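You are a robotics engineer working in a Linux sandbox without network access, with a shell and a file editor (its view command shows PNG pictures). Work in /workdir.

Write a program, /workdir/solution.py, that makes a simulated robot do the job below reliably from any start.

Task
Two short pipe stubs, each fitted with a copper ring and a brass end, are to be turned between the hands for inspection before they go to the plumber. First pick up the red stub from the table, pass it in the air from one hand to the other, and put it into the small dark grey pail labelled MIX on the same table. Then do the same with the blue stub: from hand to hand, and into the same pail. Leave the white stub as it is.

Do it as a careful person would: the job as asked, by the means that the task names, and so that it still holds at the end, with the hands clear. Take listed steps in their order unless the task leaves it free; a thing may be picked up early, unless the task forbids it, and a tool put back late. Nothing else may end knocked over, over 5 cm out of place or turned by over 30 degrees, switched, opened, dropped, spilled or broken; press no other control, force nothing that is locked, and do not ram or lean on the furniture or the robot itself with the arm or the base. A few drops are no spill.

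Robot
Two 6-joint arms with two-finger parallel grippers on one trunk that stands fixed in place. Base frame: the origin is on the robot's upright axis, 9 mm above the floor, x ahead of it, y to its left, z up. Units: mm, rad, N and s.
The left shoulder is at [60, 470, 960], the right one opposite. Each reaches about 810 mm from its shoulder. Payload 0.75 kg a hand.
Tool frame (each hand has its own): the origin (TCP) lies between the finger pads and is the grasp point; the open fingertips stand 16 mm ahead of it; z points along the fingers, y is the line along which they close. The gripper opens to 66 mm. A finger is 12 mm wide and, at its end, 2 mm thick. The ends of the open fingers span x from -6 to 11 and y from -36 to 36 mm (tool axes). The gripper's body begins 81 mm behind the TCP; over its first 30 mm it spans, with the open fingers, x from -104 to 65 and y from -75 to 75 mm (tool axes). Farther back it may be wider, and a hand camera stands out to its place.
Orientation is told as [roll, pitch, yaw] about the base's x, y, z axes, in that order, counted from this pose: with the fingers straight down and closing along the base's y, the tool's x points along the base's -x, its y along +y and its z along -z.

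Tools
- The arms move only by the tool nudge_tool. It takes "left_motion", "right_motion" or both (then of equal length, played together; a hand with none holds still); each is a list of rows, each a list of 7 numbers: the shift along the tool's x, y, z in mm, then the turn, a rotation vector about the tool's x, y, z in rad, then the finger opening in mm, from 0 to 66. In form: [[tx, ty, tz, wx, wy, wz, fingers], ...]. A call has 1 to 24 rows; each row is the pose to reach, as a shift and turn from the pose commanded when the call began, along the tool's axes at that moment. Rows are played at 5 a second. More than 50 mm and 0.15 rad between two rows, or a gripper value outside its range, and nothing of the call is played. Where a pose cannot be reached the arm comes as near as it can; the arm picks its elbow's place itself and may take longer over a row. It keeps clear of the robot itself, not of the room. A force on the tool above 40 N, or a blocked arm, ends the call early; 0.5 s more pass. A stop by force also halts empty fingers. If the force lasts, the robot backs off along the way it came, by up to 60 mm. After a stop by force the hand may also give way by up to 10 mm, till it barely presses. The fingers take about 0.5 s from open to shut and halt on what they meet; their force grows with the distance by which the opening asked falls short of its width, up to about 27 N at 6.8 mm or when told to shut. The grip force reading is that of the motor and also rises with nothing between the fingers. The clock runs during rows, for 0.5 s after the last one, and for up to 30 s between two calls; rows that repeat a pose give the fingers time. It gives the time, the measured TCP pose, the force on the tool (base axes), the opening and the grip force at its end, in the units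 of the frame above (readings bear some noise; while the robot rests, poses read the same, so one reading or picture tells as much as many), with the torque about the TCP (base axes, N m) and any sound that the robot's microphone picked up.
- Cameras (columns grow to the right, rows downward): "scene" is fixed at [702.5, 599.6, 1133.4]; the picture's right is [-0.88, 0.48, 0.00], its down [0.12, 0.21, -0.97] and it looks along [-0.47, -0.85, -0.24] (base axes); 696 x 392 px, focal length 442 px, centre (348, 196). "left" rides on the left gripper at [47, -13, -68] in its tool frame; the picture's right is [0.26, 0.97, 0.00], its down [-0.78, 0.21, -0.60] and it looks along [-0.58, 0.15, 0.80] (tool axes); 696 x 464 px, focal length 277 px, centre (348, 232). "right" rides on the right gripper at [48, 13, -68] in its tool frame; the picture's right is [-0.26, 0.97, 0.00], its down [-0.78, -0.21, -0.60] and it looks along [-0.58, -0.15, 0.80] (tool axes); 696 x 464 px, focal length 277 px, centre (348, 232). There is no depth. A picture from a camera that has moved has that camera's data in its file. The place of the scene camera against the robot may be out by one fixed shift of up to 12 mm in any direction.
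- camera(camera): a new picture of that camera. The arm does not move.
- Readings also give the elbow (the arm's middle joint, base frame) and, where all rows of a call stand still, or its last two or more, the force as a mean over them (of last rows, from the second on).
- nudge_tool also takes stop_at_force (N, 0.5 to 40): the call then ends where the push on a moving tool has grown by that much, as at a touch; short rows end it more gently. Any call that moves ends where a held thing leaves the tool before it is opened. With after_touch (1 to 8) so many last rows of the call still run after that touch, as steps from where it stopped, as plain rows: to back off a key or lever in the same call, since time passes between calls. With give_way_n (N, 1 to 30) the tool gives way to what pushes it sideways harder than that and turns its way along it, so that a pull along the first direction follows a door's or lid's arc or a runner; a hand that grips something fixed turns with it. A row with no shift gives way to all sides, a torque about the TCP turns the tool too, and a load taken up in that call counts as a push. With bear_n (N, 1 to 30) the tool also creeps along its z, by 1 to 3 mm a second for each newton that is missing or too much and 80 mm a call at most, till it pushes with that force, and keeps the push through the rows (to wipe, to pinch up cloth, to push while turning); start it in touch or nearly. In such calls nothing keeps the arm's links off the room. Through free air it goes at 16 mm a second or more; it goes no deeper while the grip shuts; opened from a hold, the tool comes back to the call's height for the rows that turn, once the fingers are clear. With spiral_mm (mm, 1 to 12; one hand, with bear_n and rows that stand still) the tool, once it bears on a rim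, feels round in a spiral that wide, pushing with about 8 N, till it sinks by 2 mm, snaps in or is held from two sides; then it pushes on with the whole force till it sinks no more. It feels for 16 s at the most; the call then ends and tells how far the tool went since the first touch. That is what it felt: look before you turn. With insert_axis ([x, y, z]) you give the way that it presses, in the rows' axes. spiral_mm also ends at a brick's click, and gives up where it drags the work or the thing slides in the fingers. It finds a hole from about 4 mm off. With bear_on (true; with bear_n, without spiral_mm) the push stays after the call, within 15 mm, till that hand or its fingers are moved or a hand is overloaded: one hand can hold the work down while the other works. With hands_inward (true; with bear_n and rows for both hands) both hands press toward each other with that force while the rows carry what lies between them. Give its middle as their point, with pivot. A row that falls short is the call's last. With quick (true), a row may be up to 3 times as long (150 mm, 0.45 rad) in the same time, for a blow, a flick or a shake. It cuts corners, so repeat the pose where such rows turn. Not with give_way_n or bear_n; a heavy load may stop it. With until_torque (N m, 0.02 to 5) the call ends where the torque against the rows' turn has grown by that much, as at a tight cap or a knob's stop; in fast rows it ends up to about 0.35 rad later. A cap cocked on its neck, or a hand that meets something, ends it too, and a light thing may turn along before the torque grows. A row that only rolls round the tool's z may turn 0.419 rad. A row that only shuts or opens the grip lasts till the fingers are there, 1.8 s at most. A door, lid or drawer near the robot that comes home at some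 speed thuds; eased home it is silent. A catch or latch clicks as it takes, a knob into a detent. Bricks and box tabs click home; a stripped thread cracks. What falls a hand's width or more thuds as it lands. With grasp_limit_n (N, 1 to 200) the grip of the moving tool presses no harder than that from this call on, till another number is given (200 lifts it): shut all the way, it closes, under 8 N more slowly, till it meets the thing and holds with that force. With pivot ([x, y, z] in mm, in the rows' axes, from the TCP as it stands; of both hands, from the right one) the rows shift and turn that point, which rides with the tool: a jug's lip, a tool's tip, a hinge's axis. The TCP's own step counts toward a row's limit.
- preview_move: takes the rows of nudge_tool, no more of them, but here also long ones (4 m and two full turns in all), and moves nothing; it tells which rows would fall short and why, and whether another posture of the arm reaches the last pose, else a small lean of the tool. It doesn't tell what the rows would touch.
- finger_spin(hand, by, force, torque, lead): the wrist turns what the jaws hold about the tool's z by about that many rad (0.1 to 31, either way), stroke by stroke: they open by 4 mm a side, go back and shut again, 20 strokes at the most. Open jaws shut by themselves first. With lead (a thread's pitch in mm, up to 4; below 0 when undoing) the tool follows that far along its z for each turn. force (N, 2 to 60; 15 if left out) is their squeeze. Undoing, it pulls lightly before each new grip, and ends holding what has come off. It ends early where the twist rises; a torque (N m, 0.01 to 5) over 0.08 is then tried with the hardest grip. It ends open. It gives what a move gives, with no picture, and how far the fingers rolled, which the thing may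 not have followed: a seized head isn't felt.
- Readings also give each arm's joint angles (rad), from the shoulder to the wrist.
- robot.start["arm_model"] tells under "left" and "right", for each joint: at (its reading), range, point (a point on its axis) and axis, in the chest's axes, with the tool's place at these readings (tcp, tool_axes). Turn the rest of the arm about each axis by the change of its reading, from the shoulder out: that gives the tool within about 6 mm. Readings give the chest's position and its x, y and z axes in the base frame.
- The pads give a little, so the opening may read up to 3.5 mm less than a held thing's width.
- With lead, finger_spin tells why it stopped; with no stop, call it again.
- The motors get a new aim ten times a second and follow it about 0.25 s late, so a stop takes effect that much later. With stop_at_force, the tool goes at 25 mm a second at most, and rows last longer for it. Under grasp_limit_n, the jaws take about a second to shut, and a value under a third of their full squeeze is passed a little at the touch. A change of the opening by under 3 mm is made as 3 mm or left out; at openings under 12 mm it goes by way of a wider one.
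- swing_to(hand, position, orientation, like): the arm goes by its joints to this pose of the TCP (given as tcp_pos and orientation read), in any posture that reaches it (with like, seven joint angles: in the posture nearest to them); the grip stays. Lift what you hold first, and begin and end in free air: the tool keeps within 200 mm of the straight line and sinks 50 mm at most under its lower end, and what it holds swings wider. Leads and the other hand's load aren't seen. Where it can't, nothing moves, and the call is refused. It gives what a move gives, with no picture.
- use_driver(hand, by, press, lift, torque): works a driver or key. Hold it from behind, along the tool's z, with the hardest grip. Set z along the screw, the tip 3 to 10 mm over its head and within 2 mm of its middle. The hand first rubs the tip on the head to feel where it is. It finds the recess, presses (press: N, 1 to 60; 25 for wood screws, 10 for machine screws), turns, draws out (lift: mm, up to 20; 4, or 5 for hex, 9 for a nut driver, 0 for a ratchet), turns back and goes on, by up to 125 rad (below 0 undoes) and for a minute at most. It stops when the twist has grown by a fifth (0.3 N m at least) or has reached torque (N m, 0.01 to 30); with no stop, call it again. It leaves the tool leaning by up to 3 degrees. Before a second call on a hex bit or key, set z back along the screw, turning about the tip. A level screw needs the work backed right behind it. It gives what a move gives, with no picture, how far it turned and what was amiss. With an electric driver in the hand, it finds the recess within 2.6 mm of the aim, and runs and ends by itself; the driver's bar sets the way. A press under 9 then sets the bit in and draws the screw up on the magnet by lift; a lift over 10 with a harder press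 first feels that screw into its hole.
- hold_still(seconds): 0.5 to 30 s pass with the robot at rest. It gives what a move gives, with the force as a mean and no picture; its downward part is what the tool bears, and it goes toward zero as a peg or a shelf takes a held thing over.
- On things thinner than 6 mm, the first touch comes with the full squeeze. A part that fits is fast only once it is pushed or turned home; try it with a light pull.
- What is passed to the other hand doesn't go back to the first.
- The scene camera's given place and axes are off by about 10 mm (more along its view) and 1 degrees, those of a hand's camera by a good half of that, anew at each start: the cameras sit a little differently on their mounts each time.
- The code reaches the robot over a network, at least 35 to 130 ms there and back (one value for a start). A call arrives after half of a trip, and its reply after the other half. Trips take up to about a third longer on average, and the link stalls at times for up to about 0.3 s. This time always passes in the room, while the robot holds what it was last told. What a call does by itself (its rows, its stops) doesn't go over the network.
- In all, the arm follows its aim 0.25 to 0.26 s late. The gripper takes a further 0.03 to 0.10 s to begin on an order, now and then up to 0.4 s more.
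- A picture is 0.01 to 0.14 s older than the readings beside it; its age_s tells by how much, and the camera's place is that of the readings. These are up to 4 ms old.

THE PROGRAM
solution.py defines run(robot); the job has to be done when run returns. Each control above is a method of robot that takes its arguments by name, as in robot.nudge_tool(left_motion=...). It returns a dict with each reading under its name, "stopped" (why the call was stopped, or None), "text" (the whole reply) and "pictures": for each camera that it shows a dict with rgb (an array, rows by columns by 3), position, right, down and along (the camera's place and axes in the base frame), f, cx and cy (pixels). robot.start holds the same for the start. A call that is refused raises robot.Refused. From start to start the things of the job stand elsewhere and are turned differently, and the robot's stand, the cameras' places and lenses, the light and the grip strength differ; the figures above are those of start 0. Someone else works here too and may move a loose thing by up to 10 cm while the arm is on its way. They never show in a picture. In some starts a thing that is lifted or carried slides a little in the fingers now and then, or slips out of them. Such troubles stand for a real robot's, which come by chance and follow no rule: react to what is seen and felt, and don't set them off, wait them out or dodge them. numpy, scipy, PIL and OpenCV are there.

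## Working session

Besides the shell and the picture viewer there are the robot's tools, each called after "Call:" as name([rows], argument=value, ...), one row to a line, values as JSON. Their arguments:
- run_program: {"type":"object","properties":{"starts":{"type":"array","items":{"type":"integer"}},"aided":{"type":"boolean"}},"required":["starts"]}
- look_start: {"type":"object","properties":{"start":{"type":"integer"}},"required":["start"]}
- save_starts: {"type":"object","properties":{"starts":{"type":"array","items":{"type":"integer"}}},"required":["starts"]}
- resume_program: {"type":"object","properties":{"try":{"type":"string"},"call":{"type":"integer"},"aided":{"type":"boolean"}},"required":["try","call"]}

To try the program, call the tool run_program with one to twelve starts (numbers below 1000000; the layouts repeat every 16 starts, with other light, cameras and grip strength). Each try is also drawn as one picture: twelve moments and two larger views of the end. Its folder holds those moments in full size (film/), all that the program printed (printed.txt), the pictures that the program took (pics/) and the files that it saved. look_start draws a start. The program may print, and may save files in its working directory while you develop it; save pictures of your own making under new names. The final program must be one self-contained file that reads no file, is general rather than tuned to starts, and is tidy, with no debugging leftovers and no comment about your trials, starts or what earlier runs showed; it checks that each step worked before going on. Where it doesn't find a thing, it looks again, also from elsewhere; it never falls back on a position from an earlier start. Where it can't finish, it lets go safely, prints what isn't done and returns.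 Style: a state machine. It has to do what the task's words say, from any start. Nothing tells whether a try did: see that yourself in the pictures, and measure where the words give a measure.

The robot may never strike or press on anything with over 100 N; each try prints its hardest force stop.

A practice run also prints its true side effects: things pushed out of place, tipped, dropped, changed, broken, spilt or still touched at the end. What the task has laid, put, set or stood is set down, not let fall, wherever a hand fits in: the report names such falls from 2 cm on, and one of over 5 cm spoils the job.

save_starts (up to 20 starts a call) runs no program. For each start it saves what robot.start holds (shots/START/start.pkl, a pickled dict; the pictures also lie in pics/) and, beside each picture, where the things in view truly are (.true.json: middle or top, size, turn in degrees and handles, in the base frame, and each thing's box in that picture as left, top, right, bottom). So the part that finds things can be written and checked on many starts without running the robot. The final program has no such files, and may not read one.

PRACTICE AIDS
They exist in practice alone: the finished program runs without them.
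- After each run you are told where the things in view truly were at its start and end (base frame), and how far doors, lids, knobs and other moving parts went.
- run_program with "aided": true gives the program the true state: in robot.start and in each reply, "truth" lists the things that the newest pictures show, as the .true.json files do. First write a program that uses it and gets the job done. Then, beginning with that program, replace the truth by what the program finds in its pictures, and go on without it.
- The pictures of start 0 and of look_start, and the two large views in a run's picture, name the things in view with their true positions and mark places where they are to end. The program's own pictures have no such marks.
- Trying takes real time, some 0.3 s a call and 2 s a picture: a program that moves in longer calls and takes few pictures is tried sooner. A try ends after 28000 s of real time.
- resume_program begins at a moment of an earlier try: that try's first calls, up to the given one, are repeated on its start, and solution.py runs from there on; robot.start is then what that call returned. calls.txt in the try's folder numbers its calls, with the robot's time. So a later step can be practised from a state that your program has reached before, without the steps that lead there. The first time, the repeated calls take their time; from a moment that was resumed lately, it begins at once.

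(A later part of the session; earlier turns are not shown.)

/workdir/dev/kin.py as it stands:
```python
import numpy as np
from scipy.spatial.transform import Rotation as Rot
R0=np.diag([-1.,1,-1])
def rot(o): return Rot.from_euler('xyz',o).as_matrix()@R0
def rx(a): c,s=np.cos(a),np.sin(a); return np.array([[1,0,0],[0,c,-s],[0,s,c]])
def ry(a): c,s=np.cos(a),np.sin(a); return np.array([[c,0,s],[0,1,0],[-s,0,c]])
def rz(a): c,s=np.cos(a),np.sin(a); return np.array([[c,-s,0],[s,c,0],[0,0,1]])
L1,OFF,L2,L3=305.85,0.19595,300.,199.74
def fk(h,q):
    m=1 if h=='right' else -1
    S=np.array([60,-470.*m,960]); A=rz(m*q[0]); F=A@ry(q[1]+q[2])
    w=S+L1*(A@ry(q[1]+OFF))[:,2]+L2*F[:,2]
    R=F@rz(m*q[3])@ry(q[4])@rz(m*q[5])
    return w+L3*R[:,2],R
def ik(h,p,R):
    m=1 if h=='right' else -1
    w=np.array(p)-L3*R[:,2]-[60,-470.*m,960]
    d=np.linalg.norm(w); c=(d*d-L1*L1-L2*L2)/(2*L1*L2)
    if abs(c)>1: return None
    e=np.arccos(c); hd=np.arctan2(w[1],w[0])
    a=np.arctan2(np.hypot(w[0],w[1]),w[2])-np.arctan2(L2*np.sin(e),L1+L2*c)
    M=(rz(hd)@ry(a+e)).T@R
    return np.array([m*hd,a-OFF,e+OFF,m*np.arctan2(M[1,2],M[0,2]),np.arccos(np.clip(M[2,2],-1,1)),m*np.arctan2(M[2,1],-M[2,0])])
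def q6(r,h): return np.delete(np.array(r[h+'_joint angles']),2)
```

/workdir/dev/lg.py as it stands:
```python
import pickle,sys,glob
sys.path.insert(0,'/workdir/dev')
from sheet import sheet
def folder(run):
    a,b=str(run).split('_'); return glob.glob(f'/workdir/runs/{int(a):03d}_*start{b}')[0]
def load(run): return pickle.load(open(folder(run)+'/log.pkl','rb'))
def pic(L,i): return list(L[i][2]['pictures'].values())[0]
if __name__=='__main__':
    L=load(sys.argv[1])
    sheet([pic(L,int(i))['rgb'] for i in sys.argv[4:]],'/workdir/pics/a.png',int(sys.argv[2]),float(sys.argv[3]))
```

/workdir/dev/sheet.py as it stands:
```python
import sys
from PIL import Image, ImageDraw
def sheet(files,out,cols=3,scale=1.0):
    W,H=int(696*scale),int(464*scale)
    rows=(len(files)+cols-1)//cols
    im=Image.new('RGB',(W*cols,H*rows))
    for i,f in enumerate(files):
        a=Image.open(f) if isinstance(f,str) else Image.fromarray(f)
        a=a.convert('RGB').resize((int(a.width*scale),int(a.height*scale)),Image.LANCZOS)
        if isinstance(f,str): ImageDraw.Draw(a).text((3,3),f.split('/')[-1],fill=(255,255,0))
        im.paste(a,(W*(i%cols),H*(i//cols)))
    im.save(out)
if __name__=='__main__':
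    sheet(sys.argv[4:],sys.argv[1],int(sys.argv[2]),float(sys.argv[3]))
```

View /workdir/pics/a.png

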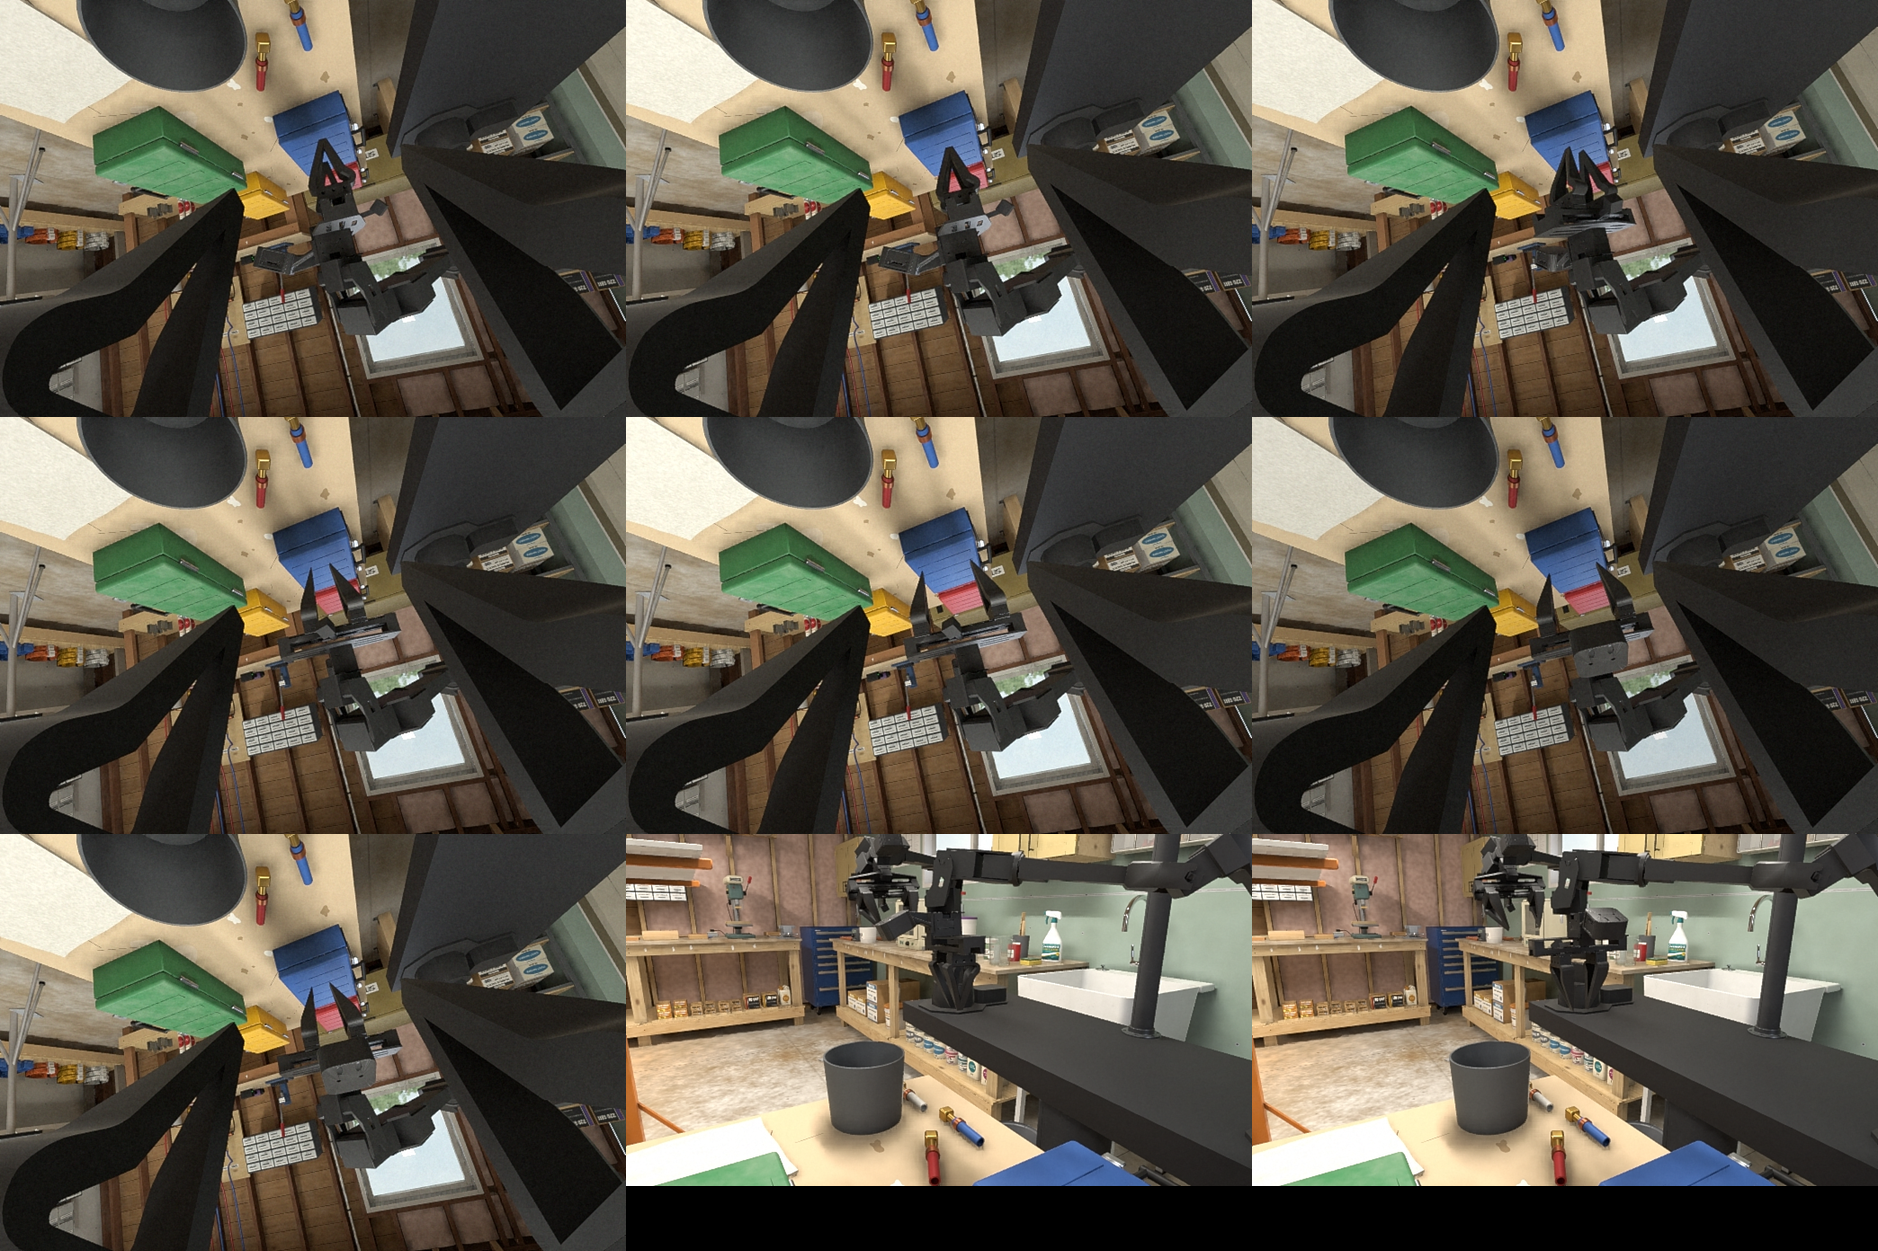

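```bash
cd /workdir && python3 - <<'E'
import sys; sys.path.insert(0,'/workdir/dev')
from kin import *; from lg import *
import cv2
L=load('3_0')
def rect(i,ax,ri):
    c=pic(L,i); r=L[ri][2]; p=np.array(r['left_tcp_pos']); R=rot(r['left_orientation'])
    S=2.4
    a=np.arange(-130,130,1/S); z=np.arange(-240,40,1/S)
    A,Z=np.meshgrid(a,z); P=p+A[...,None]*R[:,ax]+Z[...,None]*R[:,2]-c['position']
    d=P@c['along']; u=c['cx']+c['f']*(P@c['right'])/d; v=c['cy']+c['f']*(P@c['down'])/d
    g=(255*(c['rgb']/255.)**0.55).astype(np.uint8)
    im=cv2.remap(g,u.astype('f4'),v.astype('f4'),cv2.INTER_CUBIC)
    for k in range(-120,130,20):
        for m in range(-240,40,20):
            cv2.circle(im,(int((k+130)*S),int((m+240)*S)),2 if k and m else 3,(255,255,0) if k%100 and m%100 else (255,0,0),-1)
    return im
cv2.imwrite('pics/a.png',np.hstack([rect(53,0,52),rect(61,1,60),rect(73,1,72)])[...,::-1])
E
```

```text
(no output)
```

View /workdir/pics/a.png

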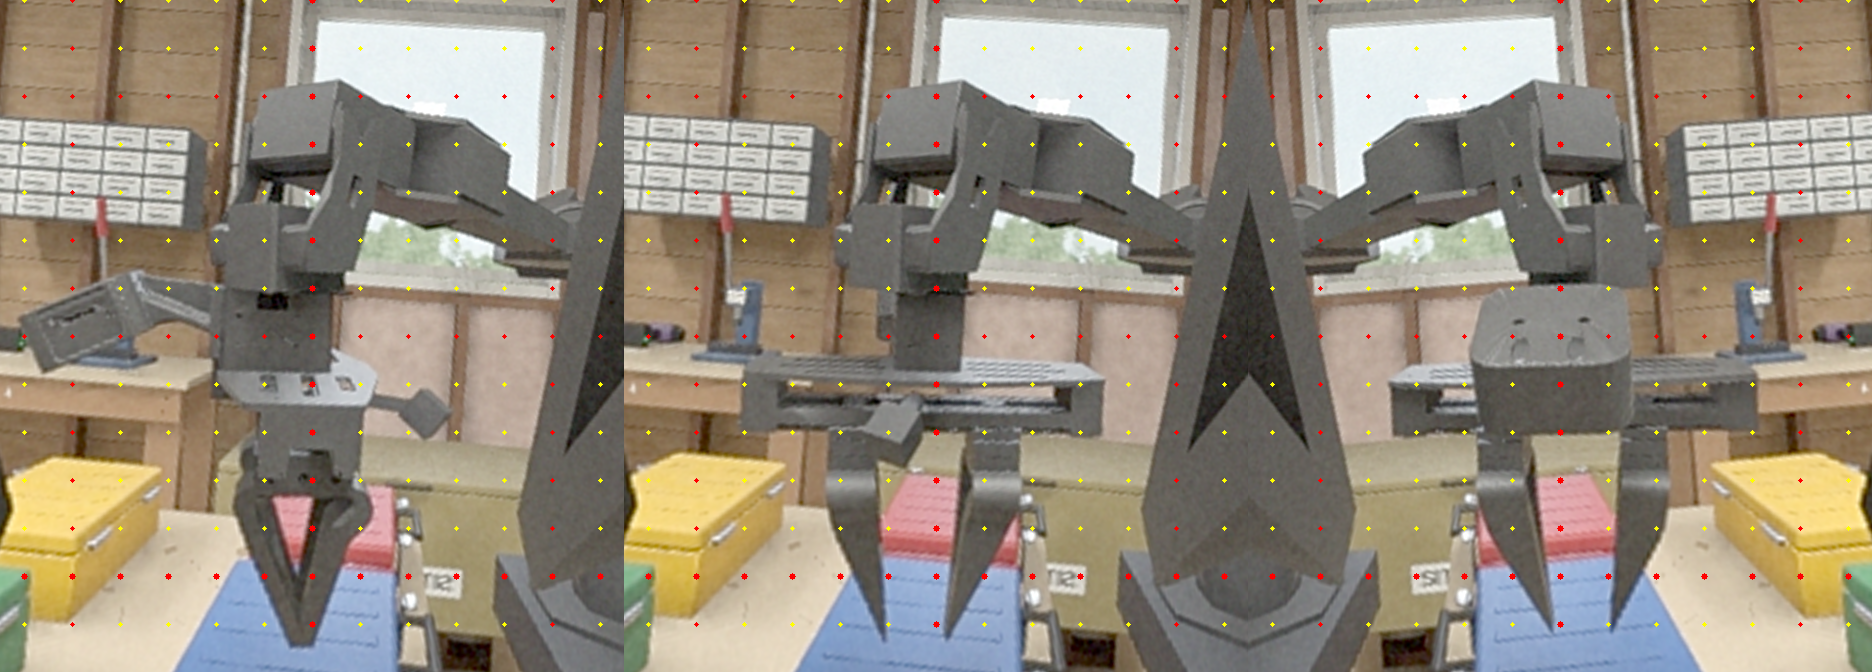

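```bash
cd /workdir && cat > dev/fing.py <<'E'
import sys; sys.path.insert(0,'/workdir/dev')
from kin import *; from lg import *
import cv2
from scipy.optimize import least_squares
np.set_printoptions(precision=2,suppress=True,linewidth=200)
groups=[]
def nominal(r,h):
    R=rot(r[h+'_orientation']); c=r['pictures'][h]
    return R.T@(c['position']-r[h+'_tcp_pos']), R.T@np.c_[c['right'],c['down'],c['along']]
NOM={}
for h in ('left','right'):
    n=[nominal(pickle.load(open(f'/workdir/shots/{s}/start.pkl','rb')),h) for s in range(16)]
    NOM[h]=(np.mean([a for a,b in n],0),Rot.from_matrix([b for a,b in n]).mean().as_matrix())
for s in range(16):
    r=pickle.load(open(f'/workdir/shots/{s}/start.pkl','rb'))
    for h in ('left','right'):
        ims=[(r['pictures'][h]['rgb'],r[h+'_width'])]
        if s in (0,7,9,12):
            L=load(f'3_{s}')
            for i in (4,8,12):
                ims.append((pic(L,i+(h=='right'))['rgb'],L[i-1][2][h+'_width']))
        groups.append(dict(s=s,h=h,ims=[(cv2.GaussianBlur(a.max(2).astype('f4'),(0,0),0.8),w,a) for a,w in ims],x=np.zeros(6)))
F=np.array([[-2,0,16, -15,0, 8,0,16, 8,2, 18,12]]*2,float)
def segs(F,w):
    out=[]
    for f,sg in zip(F,(-1,1)):
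        P=lambda x,y,z:np.array([x,sg*(w/2+y),z])
        B0,B1,T1,A0,A1=P(*f[:3]),P(f[3],f[4],-30),P(*f[5:8]),P(f[8],f[9],16),P(f[10],f[11],-15)
        out+=[(B1,B0,sg,14),(B0,T1,sg,5),(A0,A1,sg,12)]
    return out
def pts(F,w):
    P=[];D=[];K=[]
    for k,(a,b,sg,n) in enumerate(segs(F,w)):
        t=np.linspace(0.2,0.8,n) if n==5 else np.linspace(0.05,0.95,n)
        P.append(a+t[:,None]*(b-a)); D.append(np.tile(sg*(b-a)/np.linalg.norm(b-a),(n,1))); K+=[k]*n
    return np.vstack(P),np.vstack(D),np.array(K)
def proj(P,h,x):
    t,R=NOM[h]; Q=(P-t-x[:3])@(R@Rot.from_rotvec(x[3:]).as_matrix())
    return Q[...,:2]/Q[...,2:]*277.3+[347.5,231.5]
def pn(F,w,h,x):
    P,D,K=pts(F,w); u=proj(P,h,x); d=proj(P+D*.1,h,x)-u; d/=np.linalg.norm(d,axis=1)[:,None]
    return u,np.c_[d[:,1],-d[:,0]]
def samp(im,u): return cv2.remap(im,u[...,0].astype('f4'),u[...,1].astype('f4'),cv2.INTER_LINEAR,borderMode=cv2.BORDER_REPLICATE)
def coarse(g,off):
    a=np.arange(-12,12.1,1.); T=np.stack(np.meshgrid(a,a,a),-1).reshape(-1,3); sc=0
    for im,w,_ in g['ims'][:2]:
        P,D,K=pts(F,w); _,n=pn(F,w,g['h'],np.zeros(6))
        u=proj(P[None]-T[:,None],g['h'],np.zeros(6)); li=np.log(im+15)
        sc=sc+np.clip(samp(li,u+off*n)-samp(li,u-off*n),-1,1).mean(1)-np.clip(samp(im,u-off*n)/40-2,0,1).mean(1)
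    sc=sc-(T**2).sum(1)*1e-4
    g['x']=np.r_[T[sc.argmax()],0,0,0]
def meas(g,rng):
    g['m']=[]
    for im,w,_ in g['ims']:
        u,n=pn(F,w,g['h'],g['x']); k=np.arange(-rng-2,rng+2.01,.25)
        pr=samp(im,u[:,None]+k[None,:,None]*n[:,None]); gr=pr[:,12:-4]-pr[:,4:-12]; gr=gr*(pr[:,:-16]<90)
        j=gr.argmax(1); ok=(gr.max(1)>20)&(j>0)&(j<gr.shape[1]-1)
        g['m'].append((u+k[8:-8][j][:,None]*n,n,ok,w))
def res(g,F,x):
    return np.concatenate([((proj(pts(F,w)[0],g['h'],x)-m)*n).sum(1)*ok/0.5 for m,n,ok,w in g['m']]+[x[:3]/4,x[3:]/0.008])
if __name__=='__main__':
  for it,rng in enumerate((14,8,5,3,2)):
    for g in groups:
        if it<3: coarse(g,(7,4,3)[it])
        meas(g,rng)
    def allres(v): return np.concatenate([res(g,v[:24].reshape(2,12),v[24+6*i:30+6*i]) for i,g in enumerate(groups)])
    from scipy.sparse import lil_matrix
    v=np.r_[F.ravel(),np.concatenate([g['x'] for g in groups])]
    S=lil_matrix((len(allres(v)),len(v))); S[:,:24]=1; o=0
    for i,g in enumerate(groups):
        n=len(res(g,F,g['x'])); S[o:o+n,24+6*i:30+6*i]=1; o+=n
    from scipy.optimize._numdiff import approx_derivative
    for k in range(6):
        r=allres(v); J=approx_derivative(allres,v,method='2-point',sparsity=S).toarray(); w=1/np.sqrt(1+(r/2)**2)
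        v=v-np.linalg.lstsq(J*w[:,None],r*w,rcond=None)[0]
    F=v[:24].reshape(2,12)
    for i,g in enumerate(groups): g['x']=v[24+6*i:30+6*i]
    print(it,np.abs(r).mean()*.5); print(F)
  out=[]
  for g in groups:
    r=res(g,F,g['x'])[:-6]; print(g['s'],g['h'],g['x'][:3],np.degrees(g['x'][3:]),'%.2f'%(np.abs(r[r!=0]).mean()*.5),(r!=0).sum())
  for g in (groups[0],groups[15]):
    for im,w,a in g['ims'][1:]:
        a=a.copy()
        for u in pn(F,w,g['h'],g['x'])[0]: cv2.circle(a,tuple(np.round(u).astype(int)),1,(0,255,0),-1)
        out.append(a)
  sheet(out,'/workdir/pics/a.png',3,0.9)
  pickle.dump({(g['s'],g['h']):g['x'] for g in groups},open('/workdir/dev/cal.pkl','wb'))
E
python3 dev/fing.py
```

```text
0 0.7649134696154964
[[-5.97e+00  1.64e-01  5.54e+00 -1.89e+01  4.43e+00  2.49e+08 -9.12e+05 -7.21e+06  6.84e+00  1.93e+00  1.30e+01  1.64e+01]
 [-4.53e+00  7.14e-01  1.23e+01 -1.95e+01  5.06e+00  5.37e+08  3.04e+06 -1.39e+07  6.51e+00  3.24e+00  1.26e+01  1.77e+01]]
 ** On entry to DLASCL parameter number  4 had an illegal value
 ** On entry to DLASCL parameter number  4 had an illegal value/workdir/dev/fing.py:41: RuntimeWarning: invalid value encountered in divide
  P,D,K=pts(F,w); u=proj(P,h,x); d=proj(P+D*.1,h,x)-u; d/=np.linalg.norm(d,axis=1)[:,None]
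Traceback (most recent call last):
  File "/workdir/dev/fing.py", line 75, in <module>
    v=v-np.linalg.lstsq(J*w[:,None],r*w,rcond=None)[0]
        ~~~~~~~~~~~~~~~^^^^^^^^^^^^^^^^^^^^^^^^^^^^
numpy.linalg.LinAlgError: SVD did not converge in Linear Least Squares
```

View /workdir/pics/a.png

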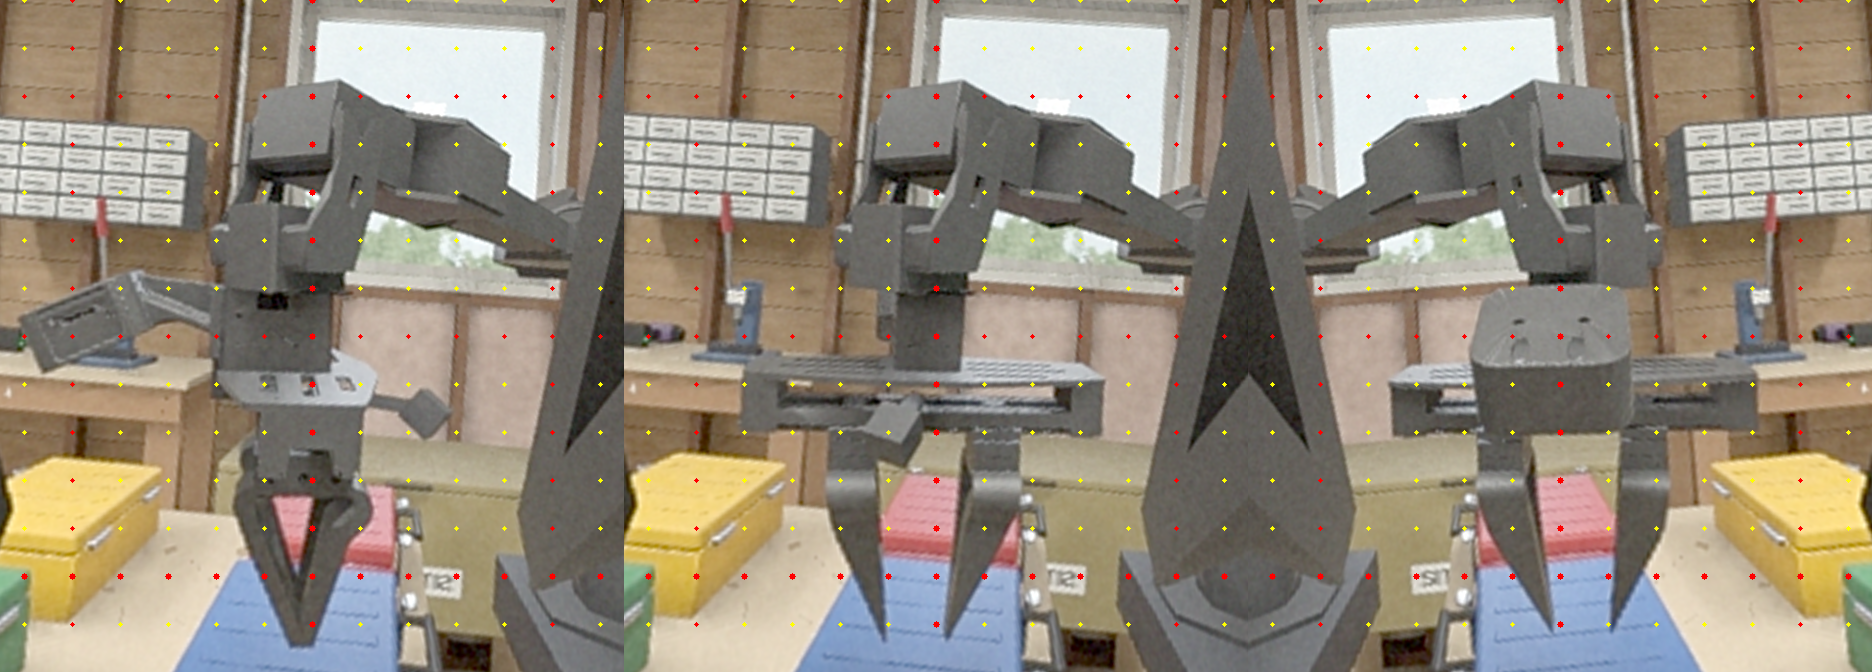

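```bash
cd /workdir && python3 - <<'E'
s=open('dev/fing.py').read()
s=s.replace("F=np.array([[-2,0,16, -15,0, 8,0,16, 8,2, 18,12]]*2,float)","F=np.array([[-2.5,0, -19,4.5, 0,16, 0,16, 6.7,2.5, 13,17]]*2,float)")
s=s.replace("B0,B1,T1,A0,A1=P(*f[:3]),P(f[3],f[4],-30),P(*f[5:8]),P(f[8],f[9],16),P(f[10],f[11],-15)","B0,B1,T0,T1,A0,A1=P(f[0],f[1],16),P(f[2],f[3],-30),P(-2,f[4],f[5]),P(7,f[6],f[7]),P(f[8],f[9],16),P(f[10],f[11],-15)")
s=s.replace("(B0,T1,sg,5)","(T0,T1,sg,5)")
open('dev/fing.py','w').write(s)
E
python3 dev/fing.py
```

```text
0 0.5665197291642405
[[ -2.88  -0.33 -19.63   4.3   -0.37  16.21  -0.19  16.62   6.95   1.81  13.36  15.03]
 [ -2.98   0.4  -19.61   5.02   0.22  16.06   0.52  16.68   6.97   2.5   13.28  15.81]]
1 0.29591751938968214
[[ -3.19  -0.29 -19.65   4.21  -0.39  16.75  -0.21  17.13   6.99   1.95  13.33  15.34]
 [ -3.27   0.53 -19.81   5.11   0.36  16.72   0.57  17.16   6.98   2.87  13.29  16.26]]
2 0.22755290632887626
[[ -2.6   -0.21 -19.35   4.35  -0.3   16.74  -0.14  17.14   7.55   1.99  13.8   15.53]
 [ -2.9    0.41 -19.46   5.02   0.22  16.98   0.44  17.41   7.45   2.85  13.82  16.06]]
3 0.1971349695762703
[[ -2.55  -0.34 -19.29   4.28  -0.35  16.16  -0.19  16.57   7.21   1.83  13.48  15.3 ]
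 [ -2.83   0.4  -19.39   4.97   0.22  16.18   0.47  16.76   7.13   2.68  13.51  15.89]]
4 0.18711316972095915
[[ -2.51  -0.31 -19.31   4.31  -0.37  16.32  -0.2   16.74   7.36   1.94  13.65  15.33]
 [ -2.82   0.47 -19.35   5.04   0.3   16.53   0.48  16.94   7.33   2.74  13.7   15.94]]
0 left [-2.44 -2.17 -0.07] [-0.07 -0.06 -0.  ] 0.18 237
0 right [ 1.94 -0.45 -1.75] [ 0.49 -0.2   0.85] 0.19 244
1 left [ 4.26  0.72 -3.74] [-0.03  0.45 -0.27] 0.18 58
1 right [-0.09  6.43  0.33] [-0.41 -0.42  0.23] 0.20 57
2 left [-10.72   0.53  12.82] [ 0.31  0.09 -0.53] 0.42 42
2 right [ 4.42 -2.12 -3.91] [-0.72 -0.94  0.36] 0.19 62
3 left [3.36 0.34 0.23] [-0.12 -0.22  0.24] 0.24 58
3 right [-5.25 -2.87  5.99] [ 0.39 -0.36 -0.13] 0.15 62
4 left [-2.44 -0.44  1.08] [-0.16  0.01  0.27] 0.20 57
4 right [ 2.02 -6.48 -0.59] [-0.18 -0.71  0.37] 0.22 55
5 left [ 1.31  0.   -9.79] [-0.17  0.46  0.03] 0.15 58
5 right [-1.8  -1.62 -0.89] [-0.31 -0.42  0.62] 0.18 62
6 left [ 4.56 -1.19 -9.78] [ 0.14 -0.15 -0.24] 0.16 62
6 right [ 4.82 -1.46 -1.04] [ 0.09  0.08 -0.33] 0.16 51
7 left [ 3.78  0.62 -2.8 ] [ 0.15 -0.23  0.27] 0.20 224
7 right [-4.55  0.96 -3.13] [-0.43 -0.04 -0.11] 0.20 242
8 left [ 8.96  4.21 -9.52] [ 0.15  0.06 -0.21] 0.15 58
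8 right [-5.2   1.45  0.99] [0.18 0.16 0.22] 0.19 52
9 left [ 4.55 -0.65  2.98] [ 0.85 -0.06  0.4 ] 0.18 231
9 right [ 2.98 -1.04  3.44] [-0.07  0.11 -0.01] 0.20 230
10 left [ 6.13  2.3  -0.52] [-0.47 -0.2   0.27] 0.14 50
10 right [-8.07  1.94 -2.7 ] [-0.98 -0.05 -0.16] 0.18 52
11 left [-1.42 -7.33  0.78] [-0.25  0.51 -0.55] 0.17 52
11 right [ 2.96  4.5  -1.25] [0.71 0.05 0.06] 0.19 56
12 left [-7.93 -1.9   3.25] [0.09 0.55 0.37] 0.19 227
12 right [-2.02  2.74 -2.91] [-0.13 -0.61 -1.  ] 0.22 222
13 left [-4.28 -4.68  2.77] [ 0.76  0.45 -0.36] 0.19 62
13 right [-0.19 -0.4  -1.86] [ 0.28 -0.09 -0.47] 0.16 62
14 left [-0.92 -0.2  13.45] [-0.06  0.3  -0.53] 0.15 61
14 right [-3.74 -2.22  7.45] [-0.63 -0.2  -0.01] 0.14 62
15 left [-2.5   6.68 10.35] [-0.17  0.3   0.07] 0.19 53
15 right [1.21 4.94 6.41] [-0.07  0.31 -0.49] 0.16 49
```

```bash
cd /workdir && python3 - <<'E'
import sys; sys.path.insert(0,'/workdir/dev')
from lg import *; import cv2, numpy as np
L=load('2_0')
a=pic(L,36)['rgb'][20:140,170:470]; b=pic(L,32)['rgb'][0:240,130:430]
a=cv2.resize(a,None,fx=3,fy=3,interpolation=cv2.INTER_CUBIC); b=cv2.resize(b,None,fx=1.5,fy=1.5,interpolation=cv2.INTER_CUBIC)
im=np.hstack([a,b]); l=np.log(im.astype('f4')+8)
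f1=(l[...,0]-l[...,1]); f2=(l[...,1]-l[...,2])
g=lambda f:cv2.applyColorMap(np.clip((f+.6)/2*255,0,255).astype('u1'),cv2.COLORMAP_TURBO)
cv2.imwrite('pics/a.png',np.vstack([im[...,::-1],g(f1),g(f2)]))
E
```

```text
(no output)
```

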